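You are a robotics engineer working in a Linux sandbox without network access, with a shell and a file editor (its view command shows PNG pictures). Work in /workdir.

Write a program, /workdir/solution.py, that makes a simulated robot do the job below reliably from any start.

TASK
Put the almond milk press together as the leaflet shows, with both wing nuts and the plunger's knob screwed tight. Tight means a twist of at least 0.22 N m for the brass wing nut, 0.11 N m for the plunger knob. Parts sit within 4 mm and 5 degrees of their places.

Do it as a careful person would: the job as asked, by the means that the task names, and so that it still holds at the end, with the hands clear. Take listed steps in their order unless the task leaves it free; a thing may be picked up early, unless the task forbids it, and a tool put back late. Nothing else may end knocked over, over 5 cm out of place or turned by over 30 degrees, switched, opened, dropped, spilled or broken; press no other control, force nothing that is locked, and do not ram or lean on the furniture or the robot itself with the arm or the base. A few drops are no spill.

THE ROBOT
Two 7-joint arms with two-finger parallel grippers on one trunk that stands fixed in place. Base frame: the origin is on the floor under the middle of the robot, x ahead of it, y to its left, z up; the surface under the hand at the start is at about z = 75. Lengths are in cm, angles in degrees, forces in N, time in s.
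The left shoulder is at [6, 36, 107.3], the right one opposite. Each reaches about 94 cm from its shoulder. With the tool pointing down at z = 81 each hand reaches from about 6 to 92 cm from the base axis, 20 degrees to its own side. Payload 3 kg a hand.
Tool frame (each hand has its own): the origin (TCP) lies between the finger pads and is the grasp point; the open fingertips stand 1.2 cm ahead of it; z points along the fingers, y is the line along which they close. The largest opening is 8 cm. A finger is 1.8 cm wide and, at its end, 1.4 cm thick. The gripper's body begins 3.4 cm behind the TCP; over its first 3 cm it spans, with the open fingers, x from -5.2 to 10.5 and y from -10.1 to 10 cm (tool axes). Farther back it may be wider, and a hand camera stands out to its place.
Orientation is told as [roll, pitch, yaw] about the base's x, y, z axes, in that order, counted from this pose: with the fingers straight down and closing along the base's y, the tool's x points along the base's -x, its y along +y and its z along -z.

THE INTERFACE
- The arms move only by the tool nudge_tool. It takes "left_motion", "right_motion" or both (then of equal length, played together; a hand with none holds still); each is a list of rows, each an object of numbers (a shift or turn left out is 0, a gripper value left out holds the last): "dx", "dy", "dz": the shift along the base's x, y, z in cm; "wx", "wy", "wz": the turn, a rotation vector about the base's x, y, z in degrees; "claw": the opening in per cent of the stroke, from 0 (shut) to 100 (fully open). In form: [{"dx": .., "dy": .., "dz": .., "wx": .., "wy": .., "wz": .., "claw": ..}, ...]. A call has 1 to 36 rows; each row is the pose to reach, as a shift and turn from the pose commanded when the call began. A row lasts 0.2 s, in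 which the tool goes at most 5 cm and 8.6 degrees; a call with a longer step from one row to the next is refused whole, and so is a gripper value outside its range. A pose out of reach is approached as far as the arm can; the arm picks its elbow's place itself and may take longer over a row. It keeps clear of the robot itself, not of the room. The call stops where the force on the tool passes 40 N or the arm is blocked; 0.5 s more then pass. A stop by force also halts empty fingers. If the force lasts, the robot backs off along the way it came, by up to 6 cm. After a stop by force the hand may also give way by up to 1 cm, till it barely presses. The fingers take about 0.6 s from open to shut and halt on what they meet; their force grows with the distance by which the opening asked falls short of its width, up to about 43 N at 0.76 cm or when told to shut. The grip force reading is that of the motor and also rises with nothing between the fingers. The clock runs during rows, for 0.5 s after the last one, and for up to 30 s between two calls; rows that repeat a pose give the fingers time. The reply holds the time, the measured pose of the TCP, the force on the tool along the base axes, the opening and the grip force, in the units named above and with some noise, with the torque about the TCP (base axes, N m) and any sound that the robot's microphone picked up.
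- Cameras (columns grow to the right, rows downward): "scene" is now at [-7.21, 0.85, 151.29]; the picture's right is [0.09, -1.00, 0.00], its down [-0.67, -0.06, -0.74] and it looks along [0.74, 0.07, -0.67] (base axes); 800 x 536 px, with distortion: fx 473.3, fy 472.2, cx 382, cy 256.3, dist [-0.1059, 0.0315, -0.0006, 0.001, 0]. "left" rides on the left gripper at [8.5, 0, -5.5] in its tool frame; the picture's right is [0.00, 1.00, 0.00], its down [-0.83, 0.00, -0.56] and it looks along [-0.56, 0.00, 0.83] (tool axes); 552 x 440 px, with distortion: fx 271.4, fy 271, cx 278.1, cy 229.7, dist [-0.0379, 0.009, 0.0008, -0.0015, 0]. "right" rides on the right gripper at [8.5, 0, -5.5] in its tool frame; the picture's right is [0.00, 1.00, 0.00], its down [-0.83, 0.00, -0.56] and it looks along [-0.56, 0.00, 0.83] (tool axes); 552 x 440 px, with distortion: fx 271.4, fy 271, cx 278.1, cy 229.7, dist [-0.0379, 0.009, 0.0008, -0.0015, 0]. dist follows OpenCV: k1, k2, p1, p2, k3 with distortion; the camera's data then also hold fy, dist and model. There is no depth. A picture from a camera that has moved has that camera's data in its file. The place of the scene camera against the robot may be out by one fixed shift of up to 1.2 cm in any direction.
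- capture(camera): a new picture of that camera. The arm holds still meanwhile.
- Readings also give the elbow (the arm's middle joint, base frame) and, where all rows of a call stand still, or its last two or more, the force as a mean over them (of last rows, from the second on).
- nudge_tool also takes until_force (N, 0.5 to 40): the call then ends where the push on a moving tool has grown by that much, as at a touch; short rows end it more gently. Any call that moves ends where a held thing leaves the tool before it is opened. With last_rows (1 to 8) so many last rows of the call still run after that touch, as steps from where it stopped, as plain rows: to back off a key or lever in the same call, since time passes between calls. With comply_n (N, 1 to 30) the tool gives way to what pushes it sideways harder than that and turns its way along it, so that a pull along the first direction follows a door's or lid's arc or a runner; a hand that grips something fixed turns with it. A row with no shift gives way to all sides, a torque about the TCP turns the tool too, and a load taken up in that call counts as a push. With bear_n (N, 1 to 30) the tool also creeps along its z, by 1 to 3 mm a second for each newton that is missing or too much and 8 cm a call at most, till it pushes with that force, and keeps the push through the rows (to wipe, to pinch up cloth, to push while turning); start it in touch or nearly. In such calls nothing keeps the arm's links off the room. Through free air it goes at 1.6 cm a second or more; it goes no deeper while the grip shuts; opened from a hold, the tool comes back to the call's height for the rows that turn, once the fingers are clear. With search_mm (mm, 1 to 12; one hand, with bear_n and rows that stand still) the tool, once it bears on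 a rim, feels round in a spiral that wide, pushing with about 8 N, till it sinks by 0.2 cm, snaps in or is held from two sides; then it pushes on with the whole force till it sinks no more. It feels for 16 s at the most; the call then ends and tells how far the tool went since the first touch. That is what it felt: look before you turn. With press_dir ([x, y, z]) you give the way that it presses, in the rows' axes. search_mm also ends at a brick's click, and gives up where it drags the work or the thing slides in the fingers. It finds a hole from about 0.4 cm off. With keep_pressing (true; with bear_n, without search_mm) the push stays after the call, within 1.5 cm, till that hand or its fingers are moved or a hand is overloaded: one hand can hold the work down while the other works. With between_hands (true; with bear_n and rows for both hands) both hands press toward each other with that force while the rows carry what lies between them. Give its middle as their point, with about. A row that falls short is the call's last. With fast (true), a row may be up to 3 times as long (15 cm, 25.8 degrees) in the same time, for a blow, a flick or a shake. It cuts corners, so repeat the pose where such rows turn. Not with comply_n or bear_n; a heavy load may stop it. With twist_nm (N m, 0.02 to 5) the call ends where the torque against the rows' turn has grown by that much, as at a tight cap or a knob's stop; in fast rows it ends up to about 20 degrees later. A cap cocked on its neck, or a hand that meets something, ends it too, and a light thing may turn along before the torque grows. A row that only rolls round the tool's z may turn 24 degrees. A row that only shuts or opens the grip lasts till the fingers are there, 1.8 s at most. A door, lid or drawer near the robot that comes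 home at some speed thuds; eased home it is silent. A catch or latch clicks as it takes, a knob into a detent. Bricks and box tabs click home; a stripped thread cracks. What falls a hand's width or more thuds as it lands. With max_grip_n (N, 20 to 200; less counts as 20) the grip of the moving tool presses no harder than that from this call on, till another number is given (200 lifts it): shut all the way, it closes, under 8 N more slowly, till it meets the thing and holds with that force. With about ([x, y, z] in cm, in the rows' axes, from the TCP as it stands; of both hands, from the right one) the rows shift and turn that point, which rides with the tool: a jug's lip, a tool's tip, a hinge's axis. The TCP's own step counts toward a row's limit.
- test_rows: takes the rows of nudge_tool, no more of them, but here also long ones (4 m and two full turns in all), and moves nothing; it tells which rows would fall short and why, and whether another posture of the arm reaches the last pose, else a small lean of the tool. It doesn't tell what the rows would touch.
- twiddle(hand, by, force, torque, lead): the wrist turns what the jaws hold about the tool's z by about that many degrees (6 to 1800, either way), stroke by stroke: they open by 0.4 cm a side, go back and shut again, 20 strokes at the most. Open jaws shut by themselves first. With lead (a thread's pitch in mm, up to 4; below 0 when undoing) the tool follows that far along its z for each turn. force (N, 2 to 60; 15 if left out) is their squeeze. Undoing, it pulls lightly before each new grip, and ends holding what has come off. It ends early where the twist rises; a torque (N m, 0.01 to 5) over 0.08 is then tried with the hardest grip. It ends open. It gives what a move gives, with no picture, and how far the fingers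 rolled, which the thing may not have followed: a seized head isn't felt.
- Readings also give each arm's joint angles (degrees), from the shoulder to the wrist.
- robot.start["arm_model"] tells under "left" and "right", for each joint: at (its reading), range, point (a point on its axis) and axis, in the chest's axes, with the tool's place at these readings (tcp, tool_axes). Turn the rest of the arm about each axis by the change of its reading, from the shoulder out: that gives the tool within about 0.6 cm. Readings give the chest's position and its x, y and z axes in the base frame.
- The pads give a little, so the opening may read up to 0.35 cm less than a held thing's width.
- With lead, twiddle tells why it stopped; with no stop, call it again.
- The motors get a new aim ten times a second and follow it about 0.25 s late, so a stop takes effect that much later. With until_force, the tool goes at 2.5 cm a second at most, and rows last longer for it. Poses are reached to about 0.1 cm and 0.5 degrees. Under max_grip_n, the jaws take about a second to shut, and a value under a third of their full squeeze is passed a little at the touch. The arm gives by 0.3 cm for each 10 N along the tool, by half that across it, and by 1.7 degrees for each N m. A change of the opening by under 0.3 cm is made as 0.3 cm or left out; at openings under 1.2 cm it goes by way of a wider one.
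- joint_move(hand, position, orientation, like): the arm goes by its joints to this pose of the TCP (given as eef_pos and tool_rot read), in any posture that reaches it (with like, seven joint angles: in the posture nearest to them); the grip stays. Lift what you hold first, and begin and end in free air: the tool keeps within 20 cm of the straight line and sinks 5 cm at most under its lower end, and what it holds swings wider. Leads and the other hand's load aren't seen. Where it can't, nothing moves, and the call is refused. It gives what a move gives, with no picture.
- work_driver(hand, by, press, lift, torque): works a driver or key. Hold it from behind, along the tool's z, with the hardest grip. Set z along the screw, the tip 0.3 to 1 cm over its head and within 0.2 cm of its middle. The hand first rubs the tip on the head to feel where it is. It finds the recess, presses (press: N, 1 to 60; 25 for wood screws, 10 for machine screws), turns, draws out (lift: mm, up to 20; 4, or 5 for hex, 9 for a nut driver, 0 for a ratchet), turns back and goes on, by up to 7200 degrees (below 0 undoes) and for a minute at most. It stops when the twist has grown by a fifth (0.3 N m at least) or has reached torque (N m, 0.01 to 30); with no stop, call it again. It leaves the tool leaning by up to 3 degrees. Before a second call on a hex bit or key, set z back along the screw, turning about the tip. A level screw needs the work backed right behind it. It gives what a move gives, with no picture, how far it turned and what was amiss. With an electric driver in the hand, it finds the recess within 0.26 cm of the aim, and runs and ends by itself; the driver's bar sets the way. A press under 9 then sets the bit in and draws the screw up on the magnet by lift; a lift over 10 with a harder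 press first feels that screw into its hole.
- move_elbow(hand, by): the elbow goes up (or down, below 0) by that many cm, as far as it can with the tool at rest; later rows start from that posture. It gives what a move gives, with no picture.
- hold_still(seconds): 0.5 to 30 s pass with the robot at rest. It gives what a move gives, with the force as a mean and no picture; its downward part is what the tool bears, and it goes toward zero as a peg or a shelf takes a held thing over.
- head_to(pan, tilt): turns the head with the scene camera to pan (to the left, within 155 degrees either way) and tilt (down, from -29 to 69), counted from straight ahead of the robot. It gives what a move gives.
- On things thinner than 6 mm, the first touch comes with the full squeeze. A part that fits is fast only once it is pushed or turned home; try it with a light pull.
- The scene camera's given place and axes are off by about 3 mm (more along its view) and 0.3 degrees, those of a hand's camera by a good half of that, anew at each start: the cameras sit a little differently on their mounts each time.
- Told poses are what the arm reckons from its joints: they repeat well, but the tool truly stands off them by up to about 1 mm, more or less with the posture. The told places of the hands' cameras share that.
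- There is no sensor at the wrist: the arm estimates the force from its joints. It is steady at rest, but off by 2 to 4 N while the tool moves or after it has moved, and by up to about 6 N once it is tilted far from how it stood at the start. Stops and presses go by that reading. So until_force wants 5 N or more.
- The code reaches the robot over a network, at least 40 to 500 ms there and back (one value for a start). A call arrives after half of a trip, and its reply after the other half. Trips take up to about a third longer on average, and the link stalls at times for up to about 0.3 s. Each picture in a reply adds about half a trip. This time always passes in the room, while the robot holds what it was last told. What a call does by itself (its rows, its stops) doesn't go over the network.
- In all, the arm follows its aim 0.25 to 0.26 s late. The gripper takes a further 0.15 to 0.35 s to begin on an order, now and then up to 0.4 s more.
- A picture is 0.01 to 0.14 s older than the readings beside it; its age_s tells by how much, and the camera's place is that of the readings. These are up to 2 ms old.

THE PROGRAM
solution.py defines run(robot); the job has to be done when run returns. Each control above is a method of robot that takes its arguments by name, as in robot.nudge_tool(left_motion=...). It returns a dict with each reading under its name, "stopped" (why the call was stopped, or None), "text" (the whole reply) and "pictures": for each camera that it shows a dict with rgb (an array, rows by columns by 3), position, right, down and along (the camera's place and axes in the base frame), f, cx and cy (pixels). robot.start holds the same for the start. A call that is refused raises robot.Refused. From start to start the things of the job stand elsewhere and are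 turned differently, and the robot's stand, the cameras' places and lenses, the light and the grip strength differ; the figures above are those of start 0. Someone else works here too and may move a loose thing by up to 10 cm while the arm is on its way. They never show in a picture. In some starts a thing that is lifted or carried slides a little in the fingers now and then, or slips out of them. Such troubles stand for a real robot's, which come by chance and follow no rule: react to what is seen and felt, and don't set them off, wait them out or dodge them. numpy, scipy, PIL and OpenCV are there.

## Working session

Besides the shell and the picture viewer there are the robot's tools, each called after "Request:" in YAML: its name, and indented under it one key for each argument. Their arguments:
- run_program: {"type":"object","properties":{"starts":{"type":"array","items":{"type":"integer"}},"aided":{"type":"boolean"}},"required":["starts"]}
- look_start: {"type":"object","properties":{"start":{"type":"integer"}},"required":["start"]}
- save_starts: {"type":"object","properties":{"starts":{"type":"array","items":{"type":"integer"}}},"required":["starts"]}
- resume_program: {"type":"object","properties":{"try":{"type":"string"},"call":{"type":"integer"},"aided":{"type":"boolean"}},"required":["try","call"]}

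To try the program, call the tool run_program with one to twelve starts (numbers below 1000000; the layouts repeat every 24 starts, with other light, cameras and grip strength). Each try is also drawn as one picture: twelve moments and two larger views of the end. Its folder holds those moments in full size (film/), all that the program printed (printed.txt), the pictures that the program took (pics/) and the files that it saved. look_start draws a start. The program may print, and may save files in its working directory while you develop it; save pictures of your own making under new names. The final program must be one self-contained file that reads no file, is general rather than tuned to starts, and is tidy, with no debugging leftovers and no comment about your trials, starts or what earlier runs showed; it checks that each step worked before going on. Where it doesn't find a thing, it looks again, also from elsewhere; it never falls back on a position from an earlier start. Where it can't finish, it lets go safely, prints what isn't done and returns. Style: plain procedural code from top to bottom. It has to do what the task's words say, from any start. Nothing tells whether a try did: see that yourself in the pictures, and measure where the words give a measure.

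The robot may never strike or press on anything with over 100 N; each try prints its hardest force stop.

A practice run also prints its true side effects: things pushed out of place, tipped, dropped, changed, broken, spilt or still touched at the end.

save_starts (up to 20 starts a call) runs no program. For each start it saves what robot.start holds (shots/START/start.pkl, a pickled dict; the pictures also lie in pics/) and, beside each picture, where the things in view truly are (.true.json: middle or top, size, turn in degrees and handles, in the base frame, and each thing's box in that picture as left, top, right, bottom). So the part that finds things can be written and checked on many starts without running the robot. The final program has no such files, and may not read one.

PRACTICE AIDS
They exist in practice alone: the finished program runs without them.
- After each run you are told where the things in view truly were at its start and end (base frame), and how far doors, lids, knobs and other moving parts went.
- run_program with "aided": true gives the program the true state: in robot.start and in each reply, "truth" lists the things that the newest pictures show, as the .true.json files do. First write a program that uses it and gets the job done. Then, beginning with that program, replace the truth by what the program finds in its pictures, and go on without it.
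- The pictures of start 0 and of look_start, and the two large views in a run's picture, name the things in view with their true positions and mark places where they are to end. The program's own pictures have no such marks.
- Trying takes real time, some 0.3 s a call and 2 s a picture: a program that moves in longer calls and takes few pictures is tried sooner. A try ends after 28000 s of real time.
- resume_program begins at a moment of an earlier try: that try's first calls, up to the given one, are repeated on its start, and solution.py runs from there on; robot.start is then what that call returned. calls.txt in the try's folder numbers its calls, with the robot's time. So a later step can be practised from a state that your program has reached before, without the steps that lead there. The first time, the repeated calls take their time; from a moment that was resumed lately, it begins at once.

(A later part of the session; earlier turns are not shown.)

```bash
cd /workdir; cat src/00_head.py src/30_arm.py src/40_robot.py
```

```text
"""Puts the almond milk press together.

Each part is found in the pictures by fitting a model of its edges, is carried by a grasp that was
checked for reach and clearance, and is looked at again in its place. Lengths are in cm, angles in
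degrees, and a pose is a 4 x 4 matrix in the base frame.
"""
import contextlib
import itertools

import cv2
import numpy as np
from scipy.spatial.transform import Rotation

HANDS = ("left", "right")
X, Y, Z = np.eye(3)


# ---------------------------------------------------------------- poses

def pose_at(place=(0, 0, 0), axes=np.eye(3)):
    pose = np.eye(4)
    pose[:3, :3], pose[:3, 3] = axes, place
    return pose


def shift(x=0.0, y=0.0, z=0.0):
    return pose_at((x, y, z))


def turn(axis, angle=1.0):
    """A turn by angle about a unit axis, or by a rotation vector alone."""
    return pose_at(axes=cv2.Rodrigues(np.radians(angle) * np.asarray(axis, float))[0])


def inverse(pose):
    return np.linalg.inv(pose)


def apply(pose, points):
    return np.asarray(points, float) @ pose[:3, :3].T + pose[:3, 3]


def unit(vectors):
    return vectors / np.maximum(np.linalg.norm(vectors, axis=-1, keepdims=True), 1e-9)


def turn_between(a, b):
    """The rotation vector, in base axes, that leads from pose a to pose b."""
    return Rotation.from_matrix(b[:3, :3] @ a[:3, :3].T).as_rotvec(degrees=True)


def angle_between(u, v):
    return float(np.degrees(np.arccos(np.clip(unit(u) @ unit(v), -1, 1))))


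def tilt_of(pose):
    return angle_between(pose[:3, 2], Z)


def heading_of(vector):
    return float(np.degrees(np.arctan2(vector[1], vector[0])))


def turned_about(pose, rotation, point):
    """The pose after a turn (in base axes) about a point."""
    return pose_at(point) @ rotation @ pose_at(-np.asarray(point, float)) @ pose


def aligning(u, v):
    """The smallest turn that brings direction u onto direction v."""
    axis = np.cross(u, v)
    return turn(unit(axis) if np.linalg.norm(axis) > 1e-6 else X, angle_between(u, v))


# ---------------------------------------------------------------- the arm and the hand

DOWN = np.diag([-1.0, 1.0, -1.0, 1.0])
SIDE = dict(left=1, right=-1)
UPPER_ARM, FOREARM, WRIST_OFFSET, WRIST_TO_TCP = 32.66, 39.28, 8.8, 20.7
FULL_OPENING = 8.0


def balls(xs, ys, zs, radius):
    return np.array([(x, y, z, radius) for x in xs for y in ys for z in zs], float)


FINGER = np.vstack([balls((-0.6, 0, 0.6), (0.3, 1.1), (-0.3, 0.3, 0.9), 0.3), balls((-0.5, 0.5), (1.45,), (-1.4,), 0.5),
                    balls((-0.3, 0.3), (1.7,), (-2.6,), 0.8)])
HAND_BODY = np.vstack([balls((-1.1, 1.1), np.linspace(-9.3, 9.3, 14), (-4.3,), 0.9),
                       balls((0,), np.linspace(-8.2, 8.2, 10), (-6.2, -9), 2.1),
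                       balls((-4.8, -3.3), (-1.3, 0, 1.3), (-4.95, -6.3, -7.7), 0.5),
                       balls((9.1,), (0,), (-6.4,), 2.1), balls((4, 6), (0,), (-8.5,), 1.0),
                       balls((-2.2, 2.2), (-2.2, 2.2), (-12.5,), 1.7), balls((0,), (-7, 7), (-13,), 2.3),
                       balls((-1.3, 1.3), (-4.8,), (-12.6,), 2.2),
                       balls((0,), (0,), (-15, -19, -23, -27), 4.7)])


def hand_balls(opening):
    """The hand as balls (x, y, z, radius) in the tool's frame."""
    finger = FINGER + (0, opening / 2, 0, 0)
    return np.vstack([finger, finger * (1, -1, 1, 1), HAND_BODY])


def posture(hand, poses):
    """How the arm stands, elbow up, for each of some tool poses."""
    shoulder = np.array([6, 36 * SIDE[hand], 107.3])
    pointing = poses[:, :3, 2]
    hub = poses[:, :3, 3] - WRIST_TO_TCP * pointing

    def square_to(vectors, axes):
        return unit(vectors - axes * np.sum(vectors * axes, 1, keepdims=True))

    def signed_angle(a, b, axes):
        return np.degrees(np.arctan2(np.sum(np.cross(a, b) * axes, 1), np.sum(a * b, 1)))

    outward = square_to(hub - shoulder + 20 * Z, pointing)
    for _ in range(8):
        wrist = hub - WRIST_OFFSET * outward
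        span = np.linalg.norm(wrist - shoulder, axis=1, keepdims=True)
        ahead = (wrist - shoulder) / span
        above = square_to(Z, ahead)
        cosine = np.clip((UPPER_ARM ** 2 + span ** 2 - FOREARM ** 2) / (2 * UPPER_ARM * span), -1, 1)
        elbow = shoulder + UPPER_ARM * (cosine * ahead + np.sqrt(1 - cosine ** 2) * above)
        hinge = np.cross(above, ahead)
        forearm = unit(unit(wrist - elbow) + 0.215 * np.cross(hinge, unit(wrist - elbow)))
        # With the wrist nearly straight the elbow gives way, and the wrist keeps to the arm's plane.
        across = forearm - pointing * np.sum(forearm * pointing, 1, keepdims=True)
        straight = np.maximum(0.45 - np.linalg.norm(across, axis=1, keepdims=True), 0)
        outward = unit(outward + 2 * unit(across + 2 * straight * np.cross(pointing, hinge)))
    bend_axis = np.cross(outward, pointing)
    roll = SIDE[hand] * signed_angle(-poses[:, :3, 0], outward, pointing)
    return dict(span=span[:, 0], wrist=wrist, forearm=forearm, inward=-SIDE[hand] * bend_axis,
                swing=signed_angle(hinge, bend_axis, forearm), bend=signed_angle(forearm, pointing, bend_axis),
                roll=(roll + 225) % 360 - 225)


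def strain(hand, poses):
    """0 where the arm is at ease, 1 and more where it is out of reach or at a joint's limit."""
    arm = posture(hand, poses)
    return np.max([0 * arm["span"], (arm["span"] - 65) / 6.2, (34 - arm["span"]) / 8, (30 - arm["bend"]) / 35,
                   (arm["bend"] - 135) / 25, (np.abs(arm["swing"]) - 70) / 45, (np.abs(arm["roll"] + 45) - 110) / 40], 0)


def arm_balls(hand, poses, opening):
    """The centres of the balls of hand, wrist and forearm for each pose, and their radii."""
    arm, local = posture(hand, poses), hand_balls(opening)
    links = np.array([(0, 0, 5.8), (0, 4, 5.8), (0, 8, 5.6), (8, 8, 5), (16, 6, 5.5), (24, 0, 6.5)])
    centres = (arm["wrist"][:, None] - links[:, :1] * arm["forearm"][:, None] + links[:, 1:2] * arm["inward"][:, None])
    return np.concatenate([carried(poses, local[:, :3]), centres], 1), np.r_[local[:, 3], links[:, 2]]


def carried(poses, points):
    return points @ poses[:, :3, :3].transpose(0, 2, 1) + poses[:, None, :3, 3]


# ---------------------------------------------------------------- driving the robot

CAMERA_MOUNT = shift(8.5, 0, -5.5) @ turn(Y, -34.24) @ turn(Z, 90)
PAD_EDGES = [((0.96, 4.15, 0.91), (0.96, 4.8, 0.91)), ((0.96, 4.883, 0.8), (0.96, 4.883, -0.35)),
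             ((0.76, 4.8, -0.556), (-0.54, 4.8, -0.556)), ((-0.49, 4.15, -0.725), (-0.49, 4.65, -0.725))]
SHAPES["pads"] = dict(shape([], [edge_rows(spread(np.multiply(a, mirror), np.multiply(b, mirror), 0.07),
                                           unit(np.subtract(b, a) * mirror), X, X, True)
                                 for a, b in PAD_EDGES for mirror in ((1, 1, 1), (1, -1, 1))]),
                      middle=CAMERA_MOUNT[:3, 3], radius=0)

LIGHT_GRIP, FULL_GRIP = 20, 200

# The latest readings, and what has been measured about the cameras and the pose readings.
READING = {}
CAMERA_FIX = {}
COLOUR_CAST = {}
READING_BIAS = {}


def command(robot, name, **arguments):
    reply = getattr(robot, name)(**arguments)
    READING.update(reply)
    if "left the tool" in (reply["stopped"] or ""):
        READING.update(robot.hold_still(seconds=1.5))
    return reply


def read_pose(hand):
    axes = Rotation.from_euler("xyz", READING[hand + "_tool_rot"], degrees=True).as_matrix()
    return pose_at(READING[hand + "_eef_pos"], axes) @ DOWN


def offset_between(a, b):
    return np.r_[b[:3, 3] - a[:3, 3], turn_between(a, b)]


def offset_by(pose, offset):
    return shift(*offset[:3]) @ turned_about(pose, turn(offset[3:]), pose[:3, 3])


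def tool_pose(hand):
    """The tool's pose in the frame that the hand's camera reports in."""
    return offset_by(read_pose(hand), np.mean(READING_BIAS[hand][-6:], 0))


def opening_of(hand):
    return READING[hand + "_grip_width"]


def camera_pose(picture):
    axes = np.array([picture["right"], picture["down"], picture["along"]], float).T
    return pose_at(picture["position"], Rotation.from_matrix(axes).as_matrix())


def calibrate_hand_camera(hand, picture):
    """Finds how the camera sits on its mount from where it sees the open fingers' pads."""
    view = make_view(picture, CAMERA_MOUNT)
    tries = [fit("pads", pose_at(start), [view], slack=(0.3, 0.3, 0.3, 0.17, 0.17, 0.17), anchor=np.eye(4))
             for start in 0.2 * np.r_[np.eye(3), -np.eye(3)]]
    pads, score = max(tries, key=lambda result: result[1])
    CAMERA_FIX[hand] = inverse(pads) @ CAMERA_MOUNT
    COLOUR_CAST[hand] = colour_cast(picture["rgb"])
    return score


def hand_view(hand, picture, opening):
    tool = camera_pose(picture) @ inverse(CAMERA_MOUNT)
    view = dict(make_view(picture, tool @ CAMERA_FIX[hand], COLOUR_CAST[hand]), tool=tool)
    pad = itertools.product((-0.95, 0.95), (-0.05, 1.5), (-0.65, 1.25))
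    stem = itertools.product((-1.1, 1.1), (0.6, 2.6), (-3.4, -2.0))
    neck = itertools.product((-1.0, 1.0), (0.8, 1.5), (-0.6,))
    for block in (np.array(list(pad)), np.array([*stem, *neck])):
        for side in (1, -1):
            corners = to_pixels(view, apply(tool, (block + (0, opening / 2, 0)) * (1, side, 1)))
            cv2.fillConvexPoly(view["free"], cv2.convexHull(corners.astype(np.int32)), 0)
    view["free"] = cv2.erode(view["free"], np.ones((3, 3), np.uint8))
    return view


def look(robot, hand):
    picture = robot.capture(camera=hand)["pictures"][hand]
    view = hand_view(hand, picture, opening_of(hand))
    READING_BIAS[hand].append(offset_between(read_pose(hand), view["tool"]))
    return view


def line_between(a, b, step=3.0, turn_step=7.0, wind=0):
    """Poses from a (left out) to b; wind adds whole turns about the tool's z."""
    swing = aligning(a[:3, 2], b[:3, 2])
    roll = turn_between(np.eye(4), inverse(swing @ a) @ b)[2] + 360 * wind
    swing = turn_between(np.eye(4), swing)
    travel = b[:3, 3] - a[:3, 3]
    count = int(np.ceil(max(np.linalg.norm(travel) / step, np.hypot(np.linalg.norm(swing), roll) / turn_step, 1)))
    return [pose_at(a[:3, 3] + part * travel, (turn(swing, part) @ a @ turn(Z, roll * part))[:3, :3])
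            for part in np.arange(1, count + 1) / count]


def row_of(offset):
    return dict(zip(("dx", "dy", "dz", "wx", "wy", "wz"), map(float, offset)))


def rows_for(start, poses, opening=None):
    rows = [row_of(offset_between(start, pose)) for pose in poses]
    if opening is not None:
        rows = [dict(row, claw=float(np.clip(100 * opening / FULL_OPENING, 0, 100))) for row in rows]
    return rows


def follow(robot, hand, poses, opening=None, **options):
    """Plays a path; gives the reason if it was stopped."""
    start = tool_pose(hand)
    for first in range(0, len(poses), 22):
        piece = poses[first:first + 22]
        stopped = command(robot, "nudge_tool", **{hand + "_motion": rows_for(start, piece, opening)}, **options)["stopped"]
        if stopped:
            return stopped
        start = piece[-1]
    return None


def move(robot, hand, target, step=3.0, opening=None, **options):
    return follow(robot, hand, line_between(tool_pose(hand), target, step), opening, **options)


def is_near(a, b, distance, angle):
    offset = offset_between(a, b)
    return np.linalg.norm(offset[:3]) < distance and np.linalg.norm(offset[3:]) < angle


def move_exactly(robot, hand, target):
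    """Moves, and makes up for what the arm fell short; tells whether it got there."""
    for _ in range(3):
        if is_near(tool_pose(hand), target, 0.035, 0.2):
            break
        if move(robot, hand, target, 2.0):
            return False
    return is_near(tool_pose(hand), target, 0.2, 1.0)


def feel_down(robot, hand, depth, step=0.3, force=6):
    """Lowers the tool by depth, or till it meets something; gives how far it fell short."""
    start = tool_pose(hand)
    nearly, there = shift(z=-max(depth - 0.7, 0)) @ start, shift(z=-depth) @ start
    follow(robot, hand, line_between(start, nearly, step) + line_between(nearly, there, min(step, 0.18)), until_force=force)
    return depth - (start[2, 3] - tool_pose(hand)[2, 3])


def rise(robot, hand, height, step=1.5):
    return move(robot, hand, shift(z=height) @ tool_pose(hand), step)


def set_jaws(robot, hand, opening, **options):
    command(robot, "nudge_tool", **{hand + "_motion": rows_for(np.eye(4), [np.eye(4)] * 2, opening)}, **options)
    return opening_of(hand)
```

```bash
cd /workdir; cat src/70_job.py
```

```text
# ---------------------------------------------------------------- taking parts and putting them in

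# The height over the table at which each part comes to rest; for nuts and knob, before they are screwed on.
SEAT_HEIGHT = dict(bowl=2.2, stand=2.6, disc=3.8, cylinder=4.0, plunger=4.0, sleeve=2.2, crossbar=15.0, nut=17.35, knob=20.4)
ROD_TOP = 20.75

# How far above that height a part may seem to stop and still be down; where it catches it stops higher.
STOPS_SHORT = dict(disc=0.3, cylinder=0.3, sleeve=6.0, nut=0.33, knob=0.25)
SITS_IN = dict(disc="stand", cylinder="stand", plunger="cylinder", knob="crossbar")

# The parts that are built in, with their poses in the frame of the press.
BUILT = {}


def seat_of(name):
    """A part's place in the frame of the press. Of two alike, the one further left takes the left post."""
    kind = kind_of(name)
    if kind not in ("sleeve", "nut"):
        return shift(*BUILT.get(SITS_IN.get(kind), np.eye(4))[:2, 3], SEAT_HEIGHT[kind])
    twin = kind + (" 2" if name.endswith("1") else " 1")
    side = -BUILT[twin][0, 3] if twin in BUILT else (WORLD[name][1, 3] - WORLD[twin][1, 3]) * WORLD["press"][1, 0]
    return shift(np.copysign(POST_X, side), 0, SEAT_HEIGHT[kind])


def look_closely(robot, name):
    """Measures a part from above, from two sides."""
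    place, hand = middle_of(name), HANDS[int(middle_of(name)[1] < 0)]
    views = [view for side in (-6, 6) if (view := look_from_above(robot, hand, place + side * Y, TABLE + 24))]
    if not views or not locate(name, views):
        search(robot, name)


def get_ready(robot, name, seat, aside):
    """Brings an open hand over a part and measures the part; gives the hand, its grasp and the goals that this serves."""
    near, spare_goals, measured, plan = {}, None, False, None
    for attempt in range(8):
        goals = [] if aside else [seat_goal(name, seat)]
        cost, hand, tool, served = best_pick(name, goals, near)
        if cost > DETOUR + 4:
            spare_goals = stopovers(name, seat) if spare_goals is None else spare_goals
            cost, hand, tool, served = best_pick(name, goals + spare_goals, near)
        if measured and hand in near and is_near(tool_pose(hand), shift(z=PEEK) @ tool, 2, 15):
            return hand, tool, served
        if measured and is_near(plan["part"], WORLD[name], 0.3, 6):
            return plan["hand"], shift(*(middle_of(name) - middle_of(name, plan["part"]))) @ plan["tool"], plan["served"]
        measured = False
        if hand is None:
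            (search if attempt % 2 else look_closely)(robot, name)
            spare_goals = None
            continue
        near, plan = {hand: shift(z=PEEK) @ tool}, dict(hand=hand, tool=tool, served=served, part=WORLD[name])
        down = cross_over(robot, hand, near[hand], OPENING[kind_of(name)])
        if down is None:
            continue
        views = [look(robot, hand)]
        if notice_changes(views[0]):
            spare_goals = None
            continue
        if len(down) > 1:
            if follow(robot, hand, down):
                continue
            views.append(look(robot, hand))
        measured = locate(name, views)
        if not measured:
            search(robot, name)
    raise Stuck(f"found no way to take the {name}")


def level_nut(robot, hand, name, tool):
    """Presses on both wings of a nut that lies with one wing down, as the fingers would miss that one."""
    tip = apply(tool, (-0.9 * np.clip(8 * tool[2, 0], -1, 1), 0, 1.2))
    set_jaws(robot, hand, FORK)
    if move_exactly(robot, hand, shift(*(apply(WORLD[name], 0.7 * Z) - tip + 2.2 * Z)) @ tool):
        feel_down(robot, hand, 2.1, 0.2)
        WORLD[name] = levelled("nut", WORLD[name])
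    rise(robot, hand, tool[2, 3] + PEEK - tool_pose(hand)[2, 3])


def close_on(robot, hand, tool, squeeze):
    """Comes down to a grasp and shuts the fingers; tells whether they hold something."""
    height = 0.85 * PEEK
    if not move_exactly(robot, hand, shift(z=height) @ tool) or feel_down(robot, hand, height, 0.4) > 0.4:
        return False
    set_jaws(robot, hand, 0, max_grip_n=squeeze)
    return holds_something(hand)


def take(robot, name, seat, aside):
    """Picks a part up; gives the goals that its grip serves, or None if the grasp failed."""
    kind = kind_of(name)
    hand, tool, goals = get_ready(robot, name, seat, aside)
    wings = WORLD[name][:3, 0]
    if kind == "nut" and abs(tilt_of(WORLD[name]) - 90) < 15 and abs(wings[2]) > 0.13 and abs(wings @ tool[:3, 1]) > 0.9:
        level_nut(robot, hand, name, tool)
        hand, tool, goals = get_ready(robot, name, seat, aside)
    # A nut that isn't taken by both wings could shoot out of a hard grip, so it is held lightly and carried low.
    pinched = kind == "nut" and abs(WORLD[name][:3, 0] @ tool[:3, 1]) < 0.95
    if not close_on(robot, hand, tool, LIGHT_GRIP if pinched else FULL_GRIP):
        MISSES.append(tool)
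        set_jaws(robot, hand, OPENING[kind])
        rise(robot, hand, tool[2, 3] + PEEK - tool_pose(hand)[2, 3])
        if len(MISSES) % 3 == 0:
            search(robot, name)
        return None
    if kind == "sleeve" and tilt_of(WORLD[name]) < 10:
        WORLD["peg " + name] = WORLD[name]
    if kind in REVERSIBLE and (tool[:3, 3] - middle_of(name)) @ WORLD[name][:3, 2] < 0:
        WORLD[name] = WORLD[name] @ look_alikes(kind)[-1]
    LOAD.update(name=name, hand=hand, grip=inverse(tool_pose(hand)) @ WORLD[name], shaky=pinched)
    rise(robot, hand, PEEK, 0.8)
    if holds_something(hand) and not measure_load(look(robot, hand)) and kind in SCREWED:
        LOAD["shaky"] = True
        return stopovers(name, seat)
    return goals


def still_held():
    """Whether the part is still in the fingers; if not, it is taken to be under where it was last."""
    if LOAD and not holds_something(LOAD["hand"]):
        WORLD[LOAD["name"]] = tool_pose(LOAD["hand"]) @ LOAD["grip"]
        LOAD.clear()
    return bool(LOAD)


def let_go(robot):
    name, hand = LOAD["name"], LOAD["hand"]
    WORLD[name] = tool_pose(hand) @ LOAD["grip"]
    LOAD.clear()
    set_jaws(robot, hand, OPENING[kind_of(name)])
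    rise(robot, hand, PEEK)


def best_goal(goals):
    """Of some goals, the one that suits the grip best, and the tool pose there; or None."""
    name, hand, choices = LOAD["name"], LOAD["hand"], [(np.inf, None, None)]
    for goal in goals:
        raised = dict(goal, pose=shift(z=0 if goal["final"] else 0.8) @ goal["pose"])
        tools, costs = best_tool_poses(hand, name, raised, inverse(LOAD["grip"])[None])
        choices.append((costs[0], goal, tools[0]))
    return min(choices, key=lambda choice: choice[0])[1:]


def set_aside(robot, tool):
    """Sets the held part down on a board."""
    hand = LOAD["hand"]
    if travel(robot, hand, shift(z=1.5) @ tool) and still_held():
        feel_down(robot, hand, 3.4, 0.2)
        let_go(robot)


def put_down(robot):
    """Sets the held part down on a free spot, just as it is held."""
    name, hand = LOAD["name"], LOAD["hand"]
    for spot in free_spots(name)[:1]:
        way = (spot - middle_of(name, tool_pose(hand) @ LOAD["grip"])) * (1, 1, 0)
        travel(robot, hand, shift(*way) @ tool_pose(hand))
    feel_down(robot, hand, tool_pose(hand)[2, 3] - TABLE, 0.5)
    let_go(robot)


def tool_for(seat):
    """The tool pose, nearest to the present one, that has the held part in its seat, or on the rod if that was measured."""
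    if "rod" in LOAD:
        seat = pose_at(LOAD["rod"] + seat[2, 3] * Z)
    part = tool_pose(LOAD["hand"]) @ LOAD["grip"]
    place = WORLD["press"] @ seat @ shift(z=EARLY.get(kind_of(LOAD["name"]), 0))
    if LOAD["name"] == "crossbar":
        axes = place @ turn(Z, 180 * (part[:3, 0] @ place[:3, 0] < 0))
    else:
        axes = aligning(part[:3, 2], Z) @ part
    return pose_at(place[:3, 3], axes[:3, :3]) @ inverse(LOAD["grip"])


def measure_rod(view):
    """Notes where the tip of the plunger's rod stands in the frame of the press."""
    expected = WORLD["press"] @ shift(*BUILT.get("crossbar", BUILT["plunger"])[:2, 3], ROD_TOP)
    load = [(kind_of(LOAD["name"]), WORLD[LOAD["name"]])]
    pose, score = fit("tip", expected, [view], load, (5, 3, 2, 1.5), (0.2, 0.2, 0.003, 0.02, 0.02, 0.02))
    LOAD["rod"] = apply(inverse(WORLD["press"]), (pose if score > SURE else expected)[:3, 3]) * (1, 1, 0)


def hover(robot, seat, tool):
    """Brings the held part over its seat, looking at both from high up first; tells whether it got there."""
    name, hand = LOAD["name"], LOAD["hand"]
    above = shift(z=RISE[kind_of(name)]) @ tool
    # The crossbar would hide the press from the camera, so it stops beside it.
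    beside = 8 * np.copysign(1, -tool[0, 1]) * tool[:3, 1] * (name == "crossbar")
    down = cross_over(robot, hand, shift(*(beside + 2 * Z)) @ above)
    if down is None or not still_held():
        return False
    view = look(robot, hand)
    measure_load(view)
    if notice_changes(view, [name]):
        return False
    if not locate_press(view):
        search(robot, "press")
        return False
    if name in ("crossbar", "knob"):
        measure_rod(view)
    target = shift(z=RISE[kind_of(name)]) @ tool_for(seat)
    if not is_near(target, above, 1.5, 8):
        return False
    stopped = follow(robot, hand, line_between(tool_pose(hand), shift(z=0.8) @ target, 2.0))
    blocked = stopped or feel_down(robot, hand, 0.8) > 0.3
    if still_held() and blocked:
        MISSES.append(tool)
    return still_held() and not blocked


def line_up(robot, seat):
    """Lines the hovering part up by sight; tells whether that worked."""
    name, hand = LOAD["name"], LOAD["hand"]
    for _ in range(3):
        view = look(robot, hand)
        if not measure_load(view):
            return False
        if name != "crossbar":
            locate_press(view)
        target = shift(z=RISE[kind_of(name)]) @ tool_for(seat)
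        if not move_exactly(robot, hand, target):
            return False
        if is_near(view["tool"], target, 0.5, 3):
            return True
    return False


def insert(robot, seat):
    """Lowers the lined-up part, feeling for the way in where it catches; tells whether it is to be let go."""
    name, hand = LOAD["name"], LOAD["hand"]
    kind, start = kind_of(name), tool_pose(hand)
    floor = start[2, 3] - RISE[kind]
    # The crossbar takes the rod first, and then draws it over till the posts line up too.
    if name == "crossbar" and feel_down(robot, hand, 2.8) < 0.2:
        LOAD.pop("rod")
        move(robot, hand, at_height(tool_for(seat), tool_pose(hand)[2, 3]), 0.2)
    for searches_left in range(3 if name == "crossbar" else 1, -1, -1):
        feel_down(robot, hand, tool_pose(hand)[2, 3] - floor + 0.4, 0.3 if RISE[kind] < 5 else 0.45)
        short = tool_pose(hand)[2, 3] - floor
        if short > (0.1 if kind in SCREWED else STOPS_SHORT.get(kind, 0.5)):
            short = feel_down(robot, hand, short + 0.5, *(0.1, 15) if short < 0.9 else (0.3, 10)) - 0.5
        if short < STOPS_SHORT.get(kind, 0.5) or not holds_something(hand):
            return True
        if searches_left:
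            command(robot, "nudge_tool", **{hand + "_motion": [{"dx": 0}] * 3}, bear_n=10, search_mm=3, press_dir=[0, 0, -1])
    # A part that won't come off again is better let go and looked at than pulled.
    return bool(move(robot, hand, at_height(tool_pose(hand), start[2, 3] + 1), 0.4, until_force=9))


def check_seated(robot, hand, name, seat):
    """Looks at a part that was just let go; tells whether it sits in its place."""
    view = look(robot, hand)
    locate_press(view)
    upright = pose_at(apply(WORLD["press"], seat[:3, 3]), (aligning(WORLD[name][:3, 2], Z) @ WORLD[name])[:3, :3])
    pose, score = best_of([fit_among(name, start, [view], (0.5, 0.5, 0.02, 3, 3, 10), (6, 4, 2.5, 1.5))
                           for start in (upright, at_height(pose_at(WORLD[name][:3, 3], upright[:3, :3]), upright[2, 3]))])
    if score < (SEEN if kind_of(name) == "disc" else SURE):
        perched = best_of([fit_among(name, shift(z=0.5) @ upright @ turn(Z, heading) @ turn(X, tilt), [view],
                                     (0.5, 0.5, 0.3, 8, 8, 20), (8, 5, 3, 1.5))
                           for tilt in (0, 10) for heading in range(0, 360, 45)])
        pose, score = perched if perched[1] > score + 0.1 else (pose, score)
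    WORLD[name] = pose
    off = np.linalg.norm(pose[:3, 3] - apply(WORLD["press"], seat[:3, 3]))
    return score > SEEN and off < 0.4 and tilt_of(pose) < (10 if kind_of(name) in SCREWED else 4)


def carry(robot, name, seat, aside=False):
    """Takes a part once, to its seat or else to a board; tells whether it is seated."""
    goals = take(robot, name, seat, aside)
    hand = LOAD.get("hand")
    for attempt in range(7):
        if not still_held():
            break
        goal, tool = best_goal([seat_goal(name, seat) if goal["final"] else goal for goal in goals])
        if goal is None and not any(goal["final"] for goal in goals):
            break
        if goal is None or attempt == 4:
            goals = stopovers(name, seat)
        elif not goal["final"]:
            set_aside(robot, tool)
            if not LOAD:
                return False
        elif hover(robot, seat, tool) and line_up(robot, seat) and insert(robot, seat):
            let_go(robot)
            return check_seated(robot, hand, name, seat)
    if still_held():
        put_down(robot)
    if goals is not None:
        search(robot, name)
    return False


def join_to_press(name, seat):
    """From now on the part is looked for, and steered round, as a piece of the press."""
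    local = inverse(WORLD["press"]) @ WORLD.pop(name)
    offset = np.clip(local[:2, 3] - seat[:2, 3], -0.3, 0.3) * (kind_of(name) not in ("sleeve", "crossbar", "nut", "knob"))
    BUILT[name] = shift(*offset) @ seat @ turn(Z, heading_of(local[:3, 0]) * (name != "crossbar"))
    SHAPES["press"] = joined(SHAPES["press"], SHAPES[kind_of(name)], BUILT[name])


def build_in(robot, name):
    kind, seat = kind_of(name), seat_of(name)
    for _ in range(12):
        if carry(robot, name, seat) and (kind not in SCREWED or screw_on(robot, name, seat)):
            join_to_press(name, shift(z=-SCREWED.get(kind, 0)) @ seat)
            return
    raise Stuck(f"the {name} would not go into its place")


def clear_ahead(robot):
    """Moves small parts away that would be hard to reach beside the finished press."""
    for name in [name for name in ("nut 1", "nut 2", "knob") if name in WORLD]:
        if np.linalg.norm(middle_of(name)[:2] - WORLD["press"][:2, 3]) > 22:
            continue
        cost_now, world, press = taking_cost(name), dict(WORLD), SHAPES["press"]
        for other in PARTS[:PARTS.index("crossbar") + 1]:
            if other in world:
                sides = (-POST_X, POST_X) if kind_of(other) == "sleeve" else (0,)
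                for x in sides:
                    SHAPES["press"] = joined(SHAPES["press"], SHAPES[kind_of(other)], shift(x, 0, SEAT_HEIGHT[kind_of(other)]))
                del WORLD[other]
        cost_then = taking_cost(name)
        WORLD.update(world)
        SHAPES["press"] = press
        if cost_then > max(cost_now + 1.5, 5):
            carry(robot, name, seat_of(name), aside=True)


def cost_of_site(press):
    """The cost of building with the base at a pose: for turning the nuts and the knob, and for taking the parts near it."""
    before, others = WORLD["press"], [name for name in WORLD if name != "press"]
    points = np.vstack([apply(WORLD[name], SHAPES[kind_of(name)]["edges"][::3, :3]) for name in others])
    if distance_to("press", press, points).min() < min(distance_to("press", before, points).min(), 1.2):
        return np.inf
    WORLD["press"] = press
    taking = sum(min(taking_cost(name), 15) for name in PARTS if np.linalg.norm(middle_of(name)[:2] - before[:2, 3]) < 20)
    WORLD["press"] = before
    turning = max(turning_hand(place)[1] for place in apply(press, [(POST_X, 0, 23), (-POST_X, 0, 23), (0, 0, 27)]))
    return taking + 30 * max(turning - 0.7, 0)


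def make_room(robot):
    """Slides the base a little by its posts, if the hands could not do their work where it stands."""
    if cost_of_site(WORLD["press"]) < 4:
        return
    ways = [way for way in lattice((0, -2, -3, -4), (0, -1.5, 1.5, -3, 3), (0,)) if np.linalg.norm(way) < 4.3]
    way = min(ways, key=lambda way: cost_of_site(shift(*way) @ WORLD["press"]) + 0.2 * np.linalg.norm(way) + 4 * way.any())
    wanted = shift(*way) @ WORLD["press"]
    for x in (POST_X, -POST_X) if way.any() else ():
        top = (x, 0, POST_TOP - 1.8)
        hand = turning_hand(apply(WORLD["press"], top))[0]
        tools = pose_at(apply(WORLD["press"], top)) @ np.array([grip for grip, _ in grasps((0, 0, 0), X, -Z, LEANS)])
        costs = pose_costs(hand, tools, 3.0, PEEK)
        tool = tools[costs.argmin()]
        if np.isinf(costs.min()) or not travel(robot, hand, shift(z=PEEK) @ tool, 3.0) or not locate_press(look(robot, hand)):
            continue
        if move_exactly(robot, hand, shift(*(apply(WORLD["press"], top) - apply(tool, 0.35 * Z))) @ shift(z=PEEK) @ tool):
            if feel_down(robot, hand, PEEK, 0.5) < 0.4:
                set_jaws(robot, hand, 0)
                drawn = apply(wanted, top) - apply(WORLD["press"], top)
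                move(robot, hand, shift(*drawn) @ tool_pose(hand), 0.3, until_force=25)
                WORLD["press"] = shift(*drawn / 2) @ WORLD["press"]
            set_jaws(robot, hand, 3.0)
            rise(robot, hand, 2 * PEEK)
            pose, score = find("press", [look(robot, hand)], around(middle_of("press"), 5))
            note("press", pose) if score > SURE else search(robot, "press")
```

```bash
cd /workdir; cat src/80_screw.py src/90_run.py; cat dev/trace.py dev/mk.sh dev/one.py dev/ed.py; ls runs | tail -5
```

```text
# ---------------------------------------------------------------- screwing

PITCH = 0.125

# How far nuts and knob go down as they are screwed on.
SCREWED = dict(nut=0.75, knob=0.8)

FORK, FORK_HEIGHT, NUT_STROKE, STROKE_SINK, NUT_TORQUE = 2.1, 1.6, 205, 0.06, 0.42
KNOB_HEIGHT, KNOB_STROKE, KNOB_TORQUE = 2.9, 250, 0.12


def roll_rows(angle, row_angle, sink=0.0):
    count = int(np.ceil(abs(angle) / row_angle))
    return [{"wz": angle * part, "dz": -sink * part} for part in map(float, np.arange(1, count + 1) / count)]


def roll(robot, hand, angle, row_angle, sink=0.0, **options):
    """Turns the downward tool, clockwise if angle is below 0; tells whether it was stopped."""
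    return bool(command(robot, "nudge_tool", **{hand + "_motion": roll_rows(angle, row_angle, sink)}, **options)["stopped"])


def twist_of(hand):
    return READING[hand + "_moment"][2]


def turn_left(hand, end):
    """How far the tool has yet to turn clockwise to the heading of a pose."""
    return (heading_of(tool_pose(hand)[:3, 0]) - heading_of(end[:3, 0]) + 60) % 360 - 60


def thread_left(name):
    """How far a nut or the knob stands above its height when screwed down."""
    return WORLD[name][2, 3] - (TABLE + SEAT_HEIGHT[kind_of(name)] - SCREWED[kind_of(name)])


def measure_on_press(robot, hand, name, seat):
    """Measures a nut or the knob on its thread, if need be from a second side; tells whether it is there."""
    kind = kind_of(name)
    starts = [shift(z=-depth) @ seat @ turn(Z, heading) for depth in np.linspace(0, SCREWED[kind], 3)
              for heading in range(0, 180 if kind == "nut" else 1, 20)]
    slack = (0.04, 0.04, 0.3, 3, 3, 20) if kind == "nut" else (0.1, 0.1, 0.3, 3, 3, 20)
    for angle in (0, 70):
        if angle:
            roll(robot, hand, angle, 22)
        view = look(robot, hand)
        notice_changes(view, [name])
        locate_press(view)
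        pose, score = best_of([fit_among(name, WORLD["press"] @ start, [view], slack, (10, 6, 4, 2.5, 1.5)) for start in starts])
        if angle:
            roll(robot, hand, -angle, 22)
        if score > SEEN + 0.1 * (not angle):
            WORLD[name] = pose
            return True
    return False


def wings_resist(hand):
    """Whether the wings press the fork apart, as they do once the nut is down."""
    return READING[hand + "_gripper_force"] > 5


def pull_nut_tight(robot, hand, idle):
    """Turns on in small steps, as single torque readings are rough; tells whether the nut holds against it.

    If the wings resist for long without the torque being reached, the base is turning on the table.
    """
    twists, slack = [], 0
    while slack < 8 and len(twists) < 7:
        roll(robot, hand, -2, 1)
        slack = 0 if wings_resist(hand) else slack + 1
        (idle if slack else twists).append(twist_of(hand))
        if sum(twists[-3:]) / 3 - np.mean(idle[-8:]) > NUT_TORQUE and len(twists) >= 3:
            return True
    return len(twists) == 7


def nut_stroke(robot, hand, end, loose, idle):
    """Turns the fork to the heading of a pose, step by step unless the nut is loose; tells whether it came tight."""
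    for _ in range(20):
        angle = turn_left(hand, end) if loose else min(turn_left(hand, end), 14)
        if angle < 5:
            break
        stopped = roll(robot, hand, -angle, 23 if loose else 7, STROKE_SINK * angle / NUT_STROKE, twist_nm=0.45)
        loose = False
        if not stopped and not wings_resist(hand):
            idle.append(twist_of(hand))
        elif pull_nut_tight(robot, hand, idle):
            return True
    return False


def turn_nut(robot, hand, name, middle):
    """Turns a nut with the nearly shut fingers as a fork round its wings, till it is tight; tells whether it is."""
    end = turned_about(middle, turn(Z, -NUT_STROKE / 2), middle[:3, 3])
    wings = (heading_of(WORLD[name][:3, 0]) - heading_of(middle[:3, 0]) + 90) % 180 - 90
    roll(robot, hand, wings, 22)
    above = turned_about(middle, turn(Z, wings), middle[:3, 3])
    if not move_exactly(robot, hand, above) or feel_down(robot, hand, PEEK, 0.5) > 0.3:
        return False
    set_jaws(robot, hand, FORK, max_grip_n=FULL_GRIP)
    idle, loose_strokes = [twist_of(hand)], (min(thread_left(name), SCREWED["nut"]) - 0.2) / STROKE_SINK
    for stroke in range(20):
        tight = nut_stroke(robot, hand, end, stroke < loose_strokes - 0.5, idle)
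        if tight:
            break
        rows = roll_rows(NUT_STROKE - turn_left(hand, end), 23)
        command(robot, "nudge_tool", **{hand + "_motion": [{"claw": 62}, *rows, dict(rows[-1], claw=100 * FORK / FULL_OPENING)]})
    roll(robot, hand, 25, 8)
    return tight


def turn_knob(robot, hand, name, middle):
    """Turns the knob while pressing on it, so that the plunger holds against it; tells whether it is tight."""
    roll(robot, hand, KNOB_STROKE / 2, 22)
    start = turned_about(middle, turn(Z, KNOB_STROKE / 2), middle[:3, 3])
    if not move_exactly(robot, hand, start) or feel_down(robot, hand, PEEK, 0.5) > 0.3:
        return False
    lowest, idle, held = start[2, 3] - PEEK - SCREWED["knob"], [], 0
    height = max(lowest, WORLD[name][2, 3] + KNOB_HEIGHT)
    for _ in range(20):
        if set_jaws(robot, hand, 0, max_grip_n=FULL_GRIP) < 3.4:
            return False
        idle.append(twist_of(hand))
        push = float(np.clip(0.7 * READING[hand + "_gripper_force"], 16, 20))
        height = max(lowest, height - PITCH * KNOB_STROKE / 360)
        if height > lowest + 0.05:
            roll(robot, hand, -KNOB_STROKE, 12, bear_n=16)
        else:
            twists, steps = [], [(KNOB_STROKE - 28 - 130 * held, 12)] + [(4, 4)] * 7
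            for number, (angle, row_angle) in enumerate(steps, 1):
                roll(robot, hand, -angle, row_angle, bear_n=push, keep_pressing=number < len(steps))
                twists.append(twist_of(hand))
            held = held + 1 if np.mean(twists) - np.mean(idle) > KNOB_TORQUE else 0
            if held == 2:
                return True
        set_jaws(robot, hand, 5.4)
        idle.append(twist_of(hand))
        # After pressing, the arm still aims lower than it stands, so it is lifted as it turns back.
        rows = roll_rows((heading_of(start[:3, 0]) - heading_of(tool_pose(hand)[:3, 0]) + 60) % 360 - 60, 23)
        command(robot, "nudge_tool", **{hand + "_motion": [dict(row, dz=1.5) for row in [{}, *rows]]})
        move(robot, hand, at_height(start, height))
    return False


def screw_on(robot, name, seat):
    """Screws a nut or the knob down from where it was put on; tells whether it is down and tight."""
    kind = kind_of(name)
    over = seat[:3, 3] + (PEEK + (FORK_HEIGHT if kind == "nut" else KNOB_HEIGHT)) * Z
    for _ in range(3):
        hand = turning_hand(apply(WORLD["press"], over))[0]
        if not travel(robot, hand, stroke_middle(hand, apply(WORLD["press"], over)), OPENING[kind]):
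            continue
        if not measure_on_press(robot, hand, name, seat):
            return False
        middle = stroke_middle(hand, apply(WORLD["press"], over))
        if not is_near(tool_pose(hand), middle, 1, 20) or not move_exactly(robot, hand, middle):
            continue
        tight = (turn_nut if kind == "nut" else turn_knob)(robot, hand, name, middle)
        set_jaws(robot, hand, OPENING[kind])
        move_exactly(robot, hand, at_height(tool_pose(hand), middle[2, 3]))
        if not measure_on_press(robot, hand, name, seat):
            return False
        if tight and thread_left(name) < 0.3:
            return True
    raise Stuck(f"the {name} could not be screwed tight")


# ---------------------------------------------------------------- the job

def wake_up(robot):
    """Measures the hands' cameras; gives the views of the start."""
    for table in (WORLD, BUILT, LOAD, MISSES):
        table.clear()
    SHAPES["press"] = SHAPES["base"]
    READING.update(robot.start)
    views = []
    for hand in HANDS:
        picture = robot.start["pictures"][hand]
        calibrate_hand_camera(hand, picture)
        views.append(hand_view(hand, picture, opening_of(hand)))
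        READING_BIAS[hand] = [offset_between(read_pose(hand), views[-1]["tool"])]
    return views


def clear_hands(robot):
    """Sets down what is still held, and takes both hands away from the table."""
    if still_held():
        put_down(robot)
    for hand in HANDS if "leaflet" in WORLD else ():
        if not is_near(tool_pose(hand), PARKED[hand], 5, 20):
            travel(robot, hand, PARKED[hand])


def run(robot):
    try:
        find_everything(robot, wake_up(robot))
        make_room(robot)
        for name in PARTS:
            if name in PARTS[:PARTS.index("crossbar") + 1]:
                clear_ahead(robot)
            build_in(robot, name)
        print("The press is put together.")
    except (Stuck, robot.Refused) as reason:
        print(f"Stopped: {reason}. Not done: {', '.join(name for name in PARTS if name not in BUILT)}.")
    clear_hands(robot)


# ================================================================ practice tracing (not part of the final program)
import pickle, time, traceback
np.set_printoptions(suppress=True, precision=2, linewidth=200)
TR = dict(calls=0, truth=[], looks=[], states=[], depth=0, out=[])
TRUE = {'press base':'press','milk bowl':'bowl','white sieve stand':'stand','sieve disc':'disc','perforated cylinder':'cylinder','plunger':'plunger','walnut crossbar':'crossbar','black spacer sleeve':'sleeve','plunger knob':'knob','brass wing nut':'nut'}
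def say(*a):
    line='%4d %6.1f %s'%(TR['calls'], READING.get('time_s',0), ' '*TR['depth'])+' '.join(str(x) for x in a)
    with open('trace.txt','a') as f: f.write(line+'\n')
def err(name):
    if name not in WORLD: return ''
    k=kind_of(name); c=apply(WORLD[name],SHAPES['base' if k=='press' else k]['middle'])
    ts=[t for t in TR['truth'] if TRUE.get(t['name'])==k]
    s='%s@%s t%.0f'%(name,c.round(1),tilt_of(WORLD[name]))
    if ts:
        t=min(ts,key=lambda t:np.linalg.norm(c-t['centre'])); s+=' e%s T%d'%((c-t['centre']).round(2),t['tilt'])
    return s
_command=command
def command(robot,name,**a):
    r=_command(robot,name,**a); TR['calls']+=1+('left the tool' in (r['stopped'] or ''))
    h=a.get('hand') or ('left' if 'left_motion' in a else 'right')
    q=np.array(r[h+'_joint angles']); w=max(abs(q[0]),abs(q[2]))>90
    if w!=TR.get(h,False) or name=='joint_move': say('  ! joints',name,h,q,r[h+'_elbow'])
    TR[h]=w
    if 'out of reach' in r['text']: say('  short',[l[:200] for l in r['text'].split('\n') if 'out of reach' in l][0].replace('out of reach, approached as far as the arm can','')[-110:])
    sounds=[l for l in r['text'].split('\n') if any(w in l for w in ('sound','heard','thud','crack','click'))]
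    if (r['stopped'] and ('until_force' not in a or 'grown' not in r['stopped'])) or sounds or 'search_mm' in a:
        say('  !',h,{k:v for k,v in a.items() if 'motion' not in k},(r['stopped'] or '')[:150],sounds,'F',r[h+'_ft_force'],'z',r[h+'_eef_pos'][2])
    return r
def look(robot,hand):
    r=robot.capture(camera=hand); TR['calls']+=1; picture=r['pictures'][hand]
    view=hand_view(hand,picture,opening_of(hand)); READING_BIAS[hand].append(offset_between(read_pose(hand),view['tool']))
    TR['truth']=r.get('truth') or []
    TR['looks'].append(dict(call=TR['calls'],hand=hand,pic={k:v for k,v in picture.items() if k!='rgb'},opening=opening_of(hand),truth=TR['truth'],world=dict(WORLD),built=dict(BUILT),load=dict(LOAD),tag=traceback.extract_stack(limit=2)[0].name))
    return view
def traced(name,show):
    f=globals()[name]
    def g(*a,**k):
        TR['depth']+=1
        try: r=f(*a,**k)
        finally: TR['depth']-=1
        s=show(r,*a,**k)
        if s is not None: say(name,s)
        return r
    globals()[name]=g
def tool_text(h,T): 
    p=posture(h,T[None]); return '%s %s slant %.0f span %.0f swing %.0f bend %.0f roll %.0f'%(h,T[:3,3].round(1),180-tilt_of(T),p['span'][0],p['swing'][0],p['bend'][0],p['roll'][0])
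def keep(r,*a,**k): TR['score']=r[1]
_best_of=best_of
def best_of(results):
    r=_best_of(results); TR['score']=r[1]; return r
traced('fit_among',keep); traced('fit_at_rest',keep)
sc=lambda: 's%.2f'%TR.get('score',0)
traced('find',lambda r,n,v,area,fallen=False: '%s s%.2f %s t%s'%(n,r[1],middle_of(n,r[0]).round(1),round(tilt_of(r[0]))) if r[0] is not None else n+' none')
traced('locate',lambda r,n,v: '%s %s %s'%(r,sc(),err(n)))
traced('locate_press',lambda r,v: '%s %s %s yaw %.1f'%(r,sc(),err('press'),heading_of(WORLD['press'][:3,0])))
traced('measure_load',lambda r,v: '%s %s w%.2f %s grip %s'%(r,sc(),opening_of(LOAD['hand']),err(LOAD['name']),np.r_[apply(LOAD['grip'],SHAPES[kind_of(LOAD['name'])]['middle']),LOAD['grip'][:3,2]].round(2)))
traced('measure_rod',lambda r,v: LOAD['rod'].round(2))
traced('notice_changes',lambda r,*a: r or None)
traced('best_pick',lambda r,n,g,near: '%s cost %.1f %s goals %d'%(n,r[0],tool_text(r[1],r[2]) if r[1] else '-',len(r[3])))
traced('best_goal',lambda r,g: 'final %s %s'%(r[0]['final'],tool_text(LOAD['hand'],r[1])) if r[0] else 'none')
traced('route',lambda r,h,*a: 'spare %.1f'%r[0] if r[0]<0 else None)
traced('cross_over',lambda r,robot,h,goal,*a: 'FAILED at %s for %s'%(tool_text(h,tool_pose(h)),tool_text(h,goal)) if r is None else None)
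traced('move_exactly',lambda r,robot,h,T: None if r else 'FAILED %s'%offset_between(tool_pose(h),T))
traced('feel_down',lambda r,robot,h,d,*a: 'of %.2f short %.2f F%s %s'%(d,r,READING[h+'_ft_force'],'stop' if READING['stopped'] else '') if READING['stopped'] or d>5 else None)
traced('check_seated',lambda r,robot,h,n,seat: '%s %s %s off %s'%(r,sc(),err(n),(inverse(WORLD['press']@seat)@WORLD[n])[:3,3].round(2)))
traced('measure_on_press',lambda r,robot,h,n,seat: '%s %s %s z %.2f'%(r,sc(),err(n),WORLD[n][2,3]))
traced('set_jaws',lambda r,robot,h,o,**k: '%.1f w %.2f z %.2f Fz %.1f Mz %.2f'%(o,r,tool_pose(h)[2,3],READING[h+'_ft_force'][2],twist_of(h)) if tool_pose(h)[2,3]>95 and 'knob' not in BUILT else None)
traced('roll',lambda r,robot,h,angle,*a,**k: '%.0f %s Mz %.2f g %.1f w %.2f Fz %.1f z %.2f'%(angle,'STOP' if r else '',twist_of(h),READING[h+'_gripper_force'],opening_of(h),READING[h+'_ft_force'][2],tool_pose(h)[2,3]) if angle<0 and (angle!=-14 or r or wings_resist(h)) else None)
for n in ('take','hover','line_up','insert','set_aside','put_down','level_nut','search','pull_nut_tight','screw_on','make_room','unwind'):
    traced(n,lambda r,*a,n=n: ('-> %s'%(r if n!='take' else r is not None)) if n not in('take','hover','line_up') or not r else None)
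_build_in=build_in
def dump(): pickle.dump(dict(looks=TR['looks'],states=TR['states'],fix=CAMERA_FIX,cast=COLOUR_CAST),open('trace.pkl','wb'))
def checkpoint(tag): TR['states'].append(dict(tag=tag,call=TR['calls'],world=dict(WORLD),built=dict(BUILT),bias={h:list(READING_BIAS[h][-6:]) for h in HANDS})); dump()
def build_in(robot,name):
    say('=====',name); checkpoint(name); _build_in(robot,name)
_screw_on=screw_on
def screw_on(robot,name,seat):
    checkpoint('screw '+name); return _screw_on(robot,name,seat)
_run=run
def run(robot):
    try:
        if 'RESUME' not in globals() or robot.start['time_s']<1: return _run(robot)
        s,fix,cast=pickle.loads(RESUME); READING.update(robot.start); CAMERA_FIX.update(fix); COLOUR_CAST.update(cast); READING_BIAS.update(s['bias']); WORLD.update(s['world']); BUILT.update(s['built']); TR['calls']=s['call']
        SHAPES['press']=SHAPES['base']; WORLD['press'][2,3]=75
        for n,p in BUILT.items(): SHAPES['press']=joined(SHAPES['press'],SHAPES[kind_of(n)],p)
        if 'trial' in globals(): return trial(robot)
        for name in PARTS:
            if name not in BUILT: build_in(robot,name)
        clear_hands(robot)
    except Stuck as e:
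        say('STUCK',e); clear_hands(robot)
    except Exception:
        say(traceback.format_exc()); raise
    finally: dump()
#!/bin/bash
# mk.sh RUN TAG [files]: builds a trial that resumes at RUN's checkpoint TAG; prints the call number
run=$1; tag=$2; shift; shift
/workdir/dev/build.sh /workdir/dev/trace.py "$@"
python3 - "$run" "$tag" <<'P'
import glob,pickle,sys
d=sorted(glob.glob('/workdir/runs/'+sys.argv[1]))[-1]; T=pickle.load(open(d+'/trace.pkl','rb'))
s=[s for s in T['states'] if s['tag']==sys.argv[2]][0]
open('/workdir/solution.py','a').write('RESUME='+repr(pickle.dumps((s,T['fix'],T['cast'])))+'\n'); print(d,'call',s['call'])
P
def trial(robot):
    name=[n for n in PARTS if n not in BUILT][0]; seat=seat_of(name)
    for _ in range(8):
        if carry(robot,name,seat): break
    say('trial over')
def sub(p,a,b,n=1):
    p='/workdir/'+p; s=open(p).read(); assert s.count(a)>=1,(p,a); open(p,'w').write(s.replace(a,b) if n==0 else s.replace(a,b,n))
def between(p,a,b,new):
    p='/workdir/'+p; s=open(p).read(); i=s.index(a); j=s.index(b,i) if b else len(s); open(p,'w').write(s[:i]+new+s[j:])
032_start43
032_start44
032_start45
032_start46
032_start47
```

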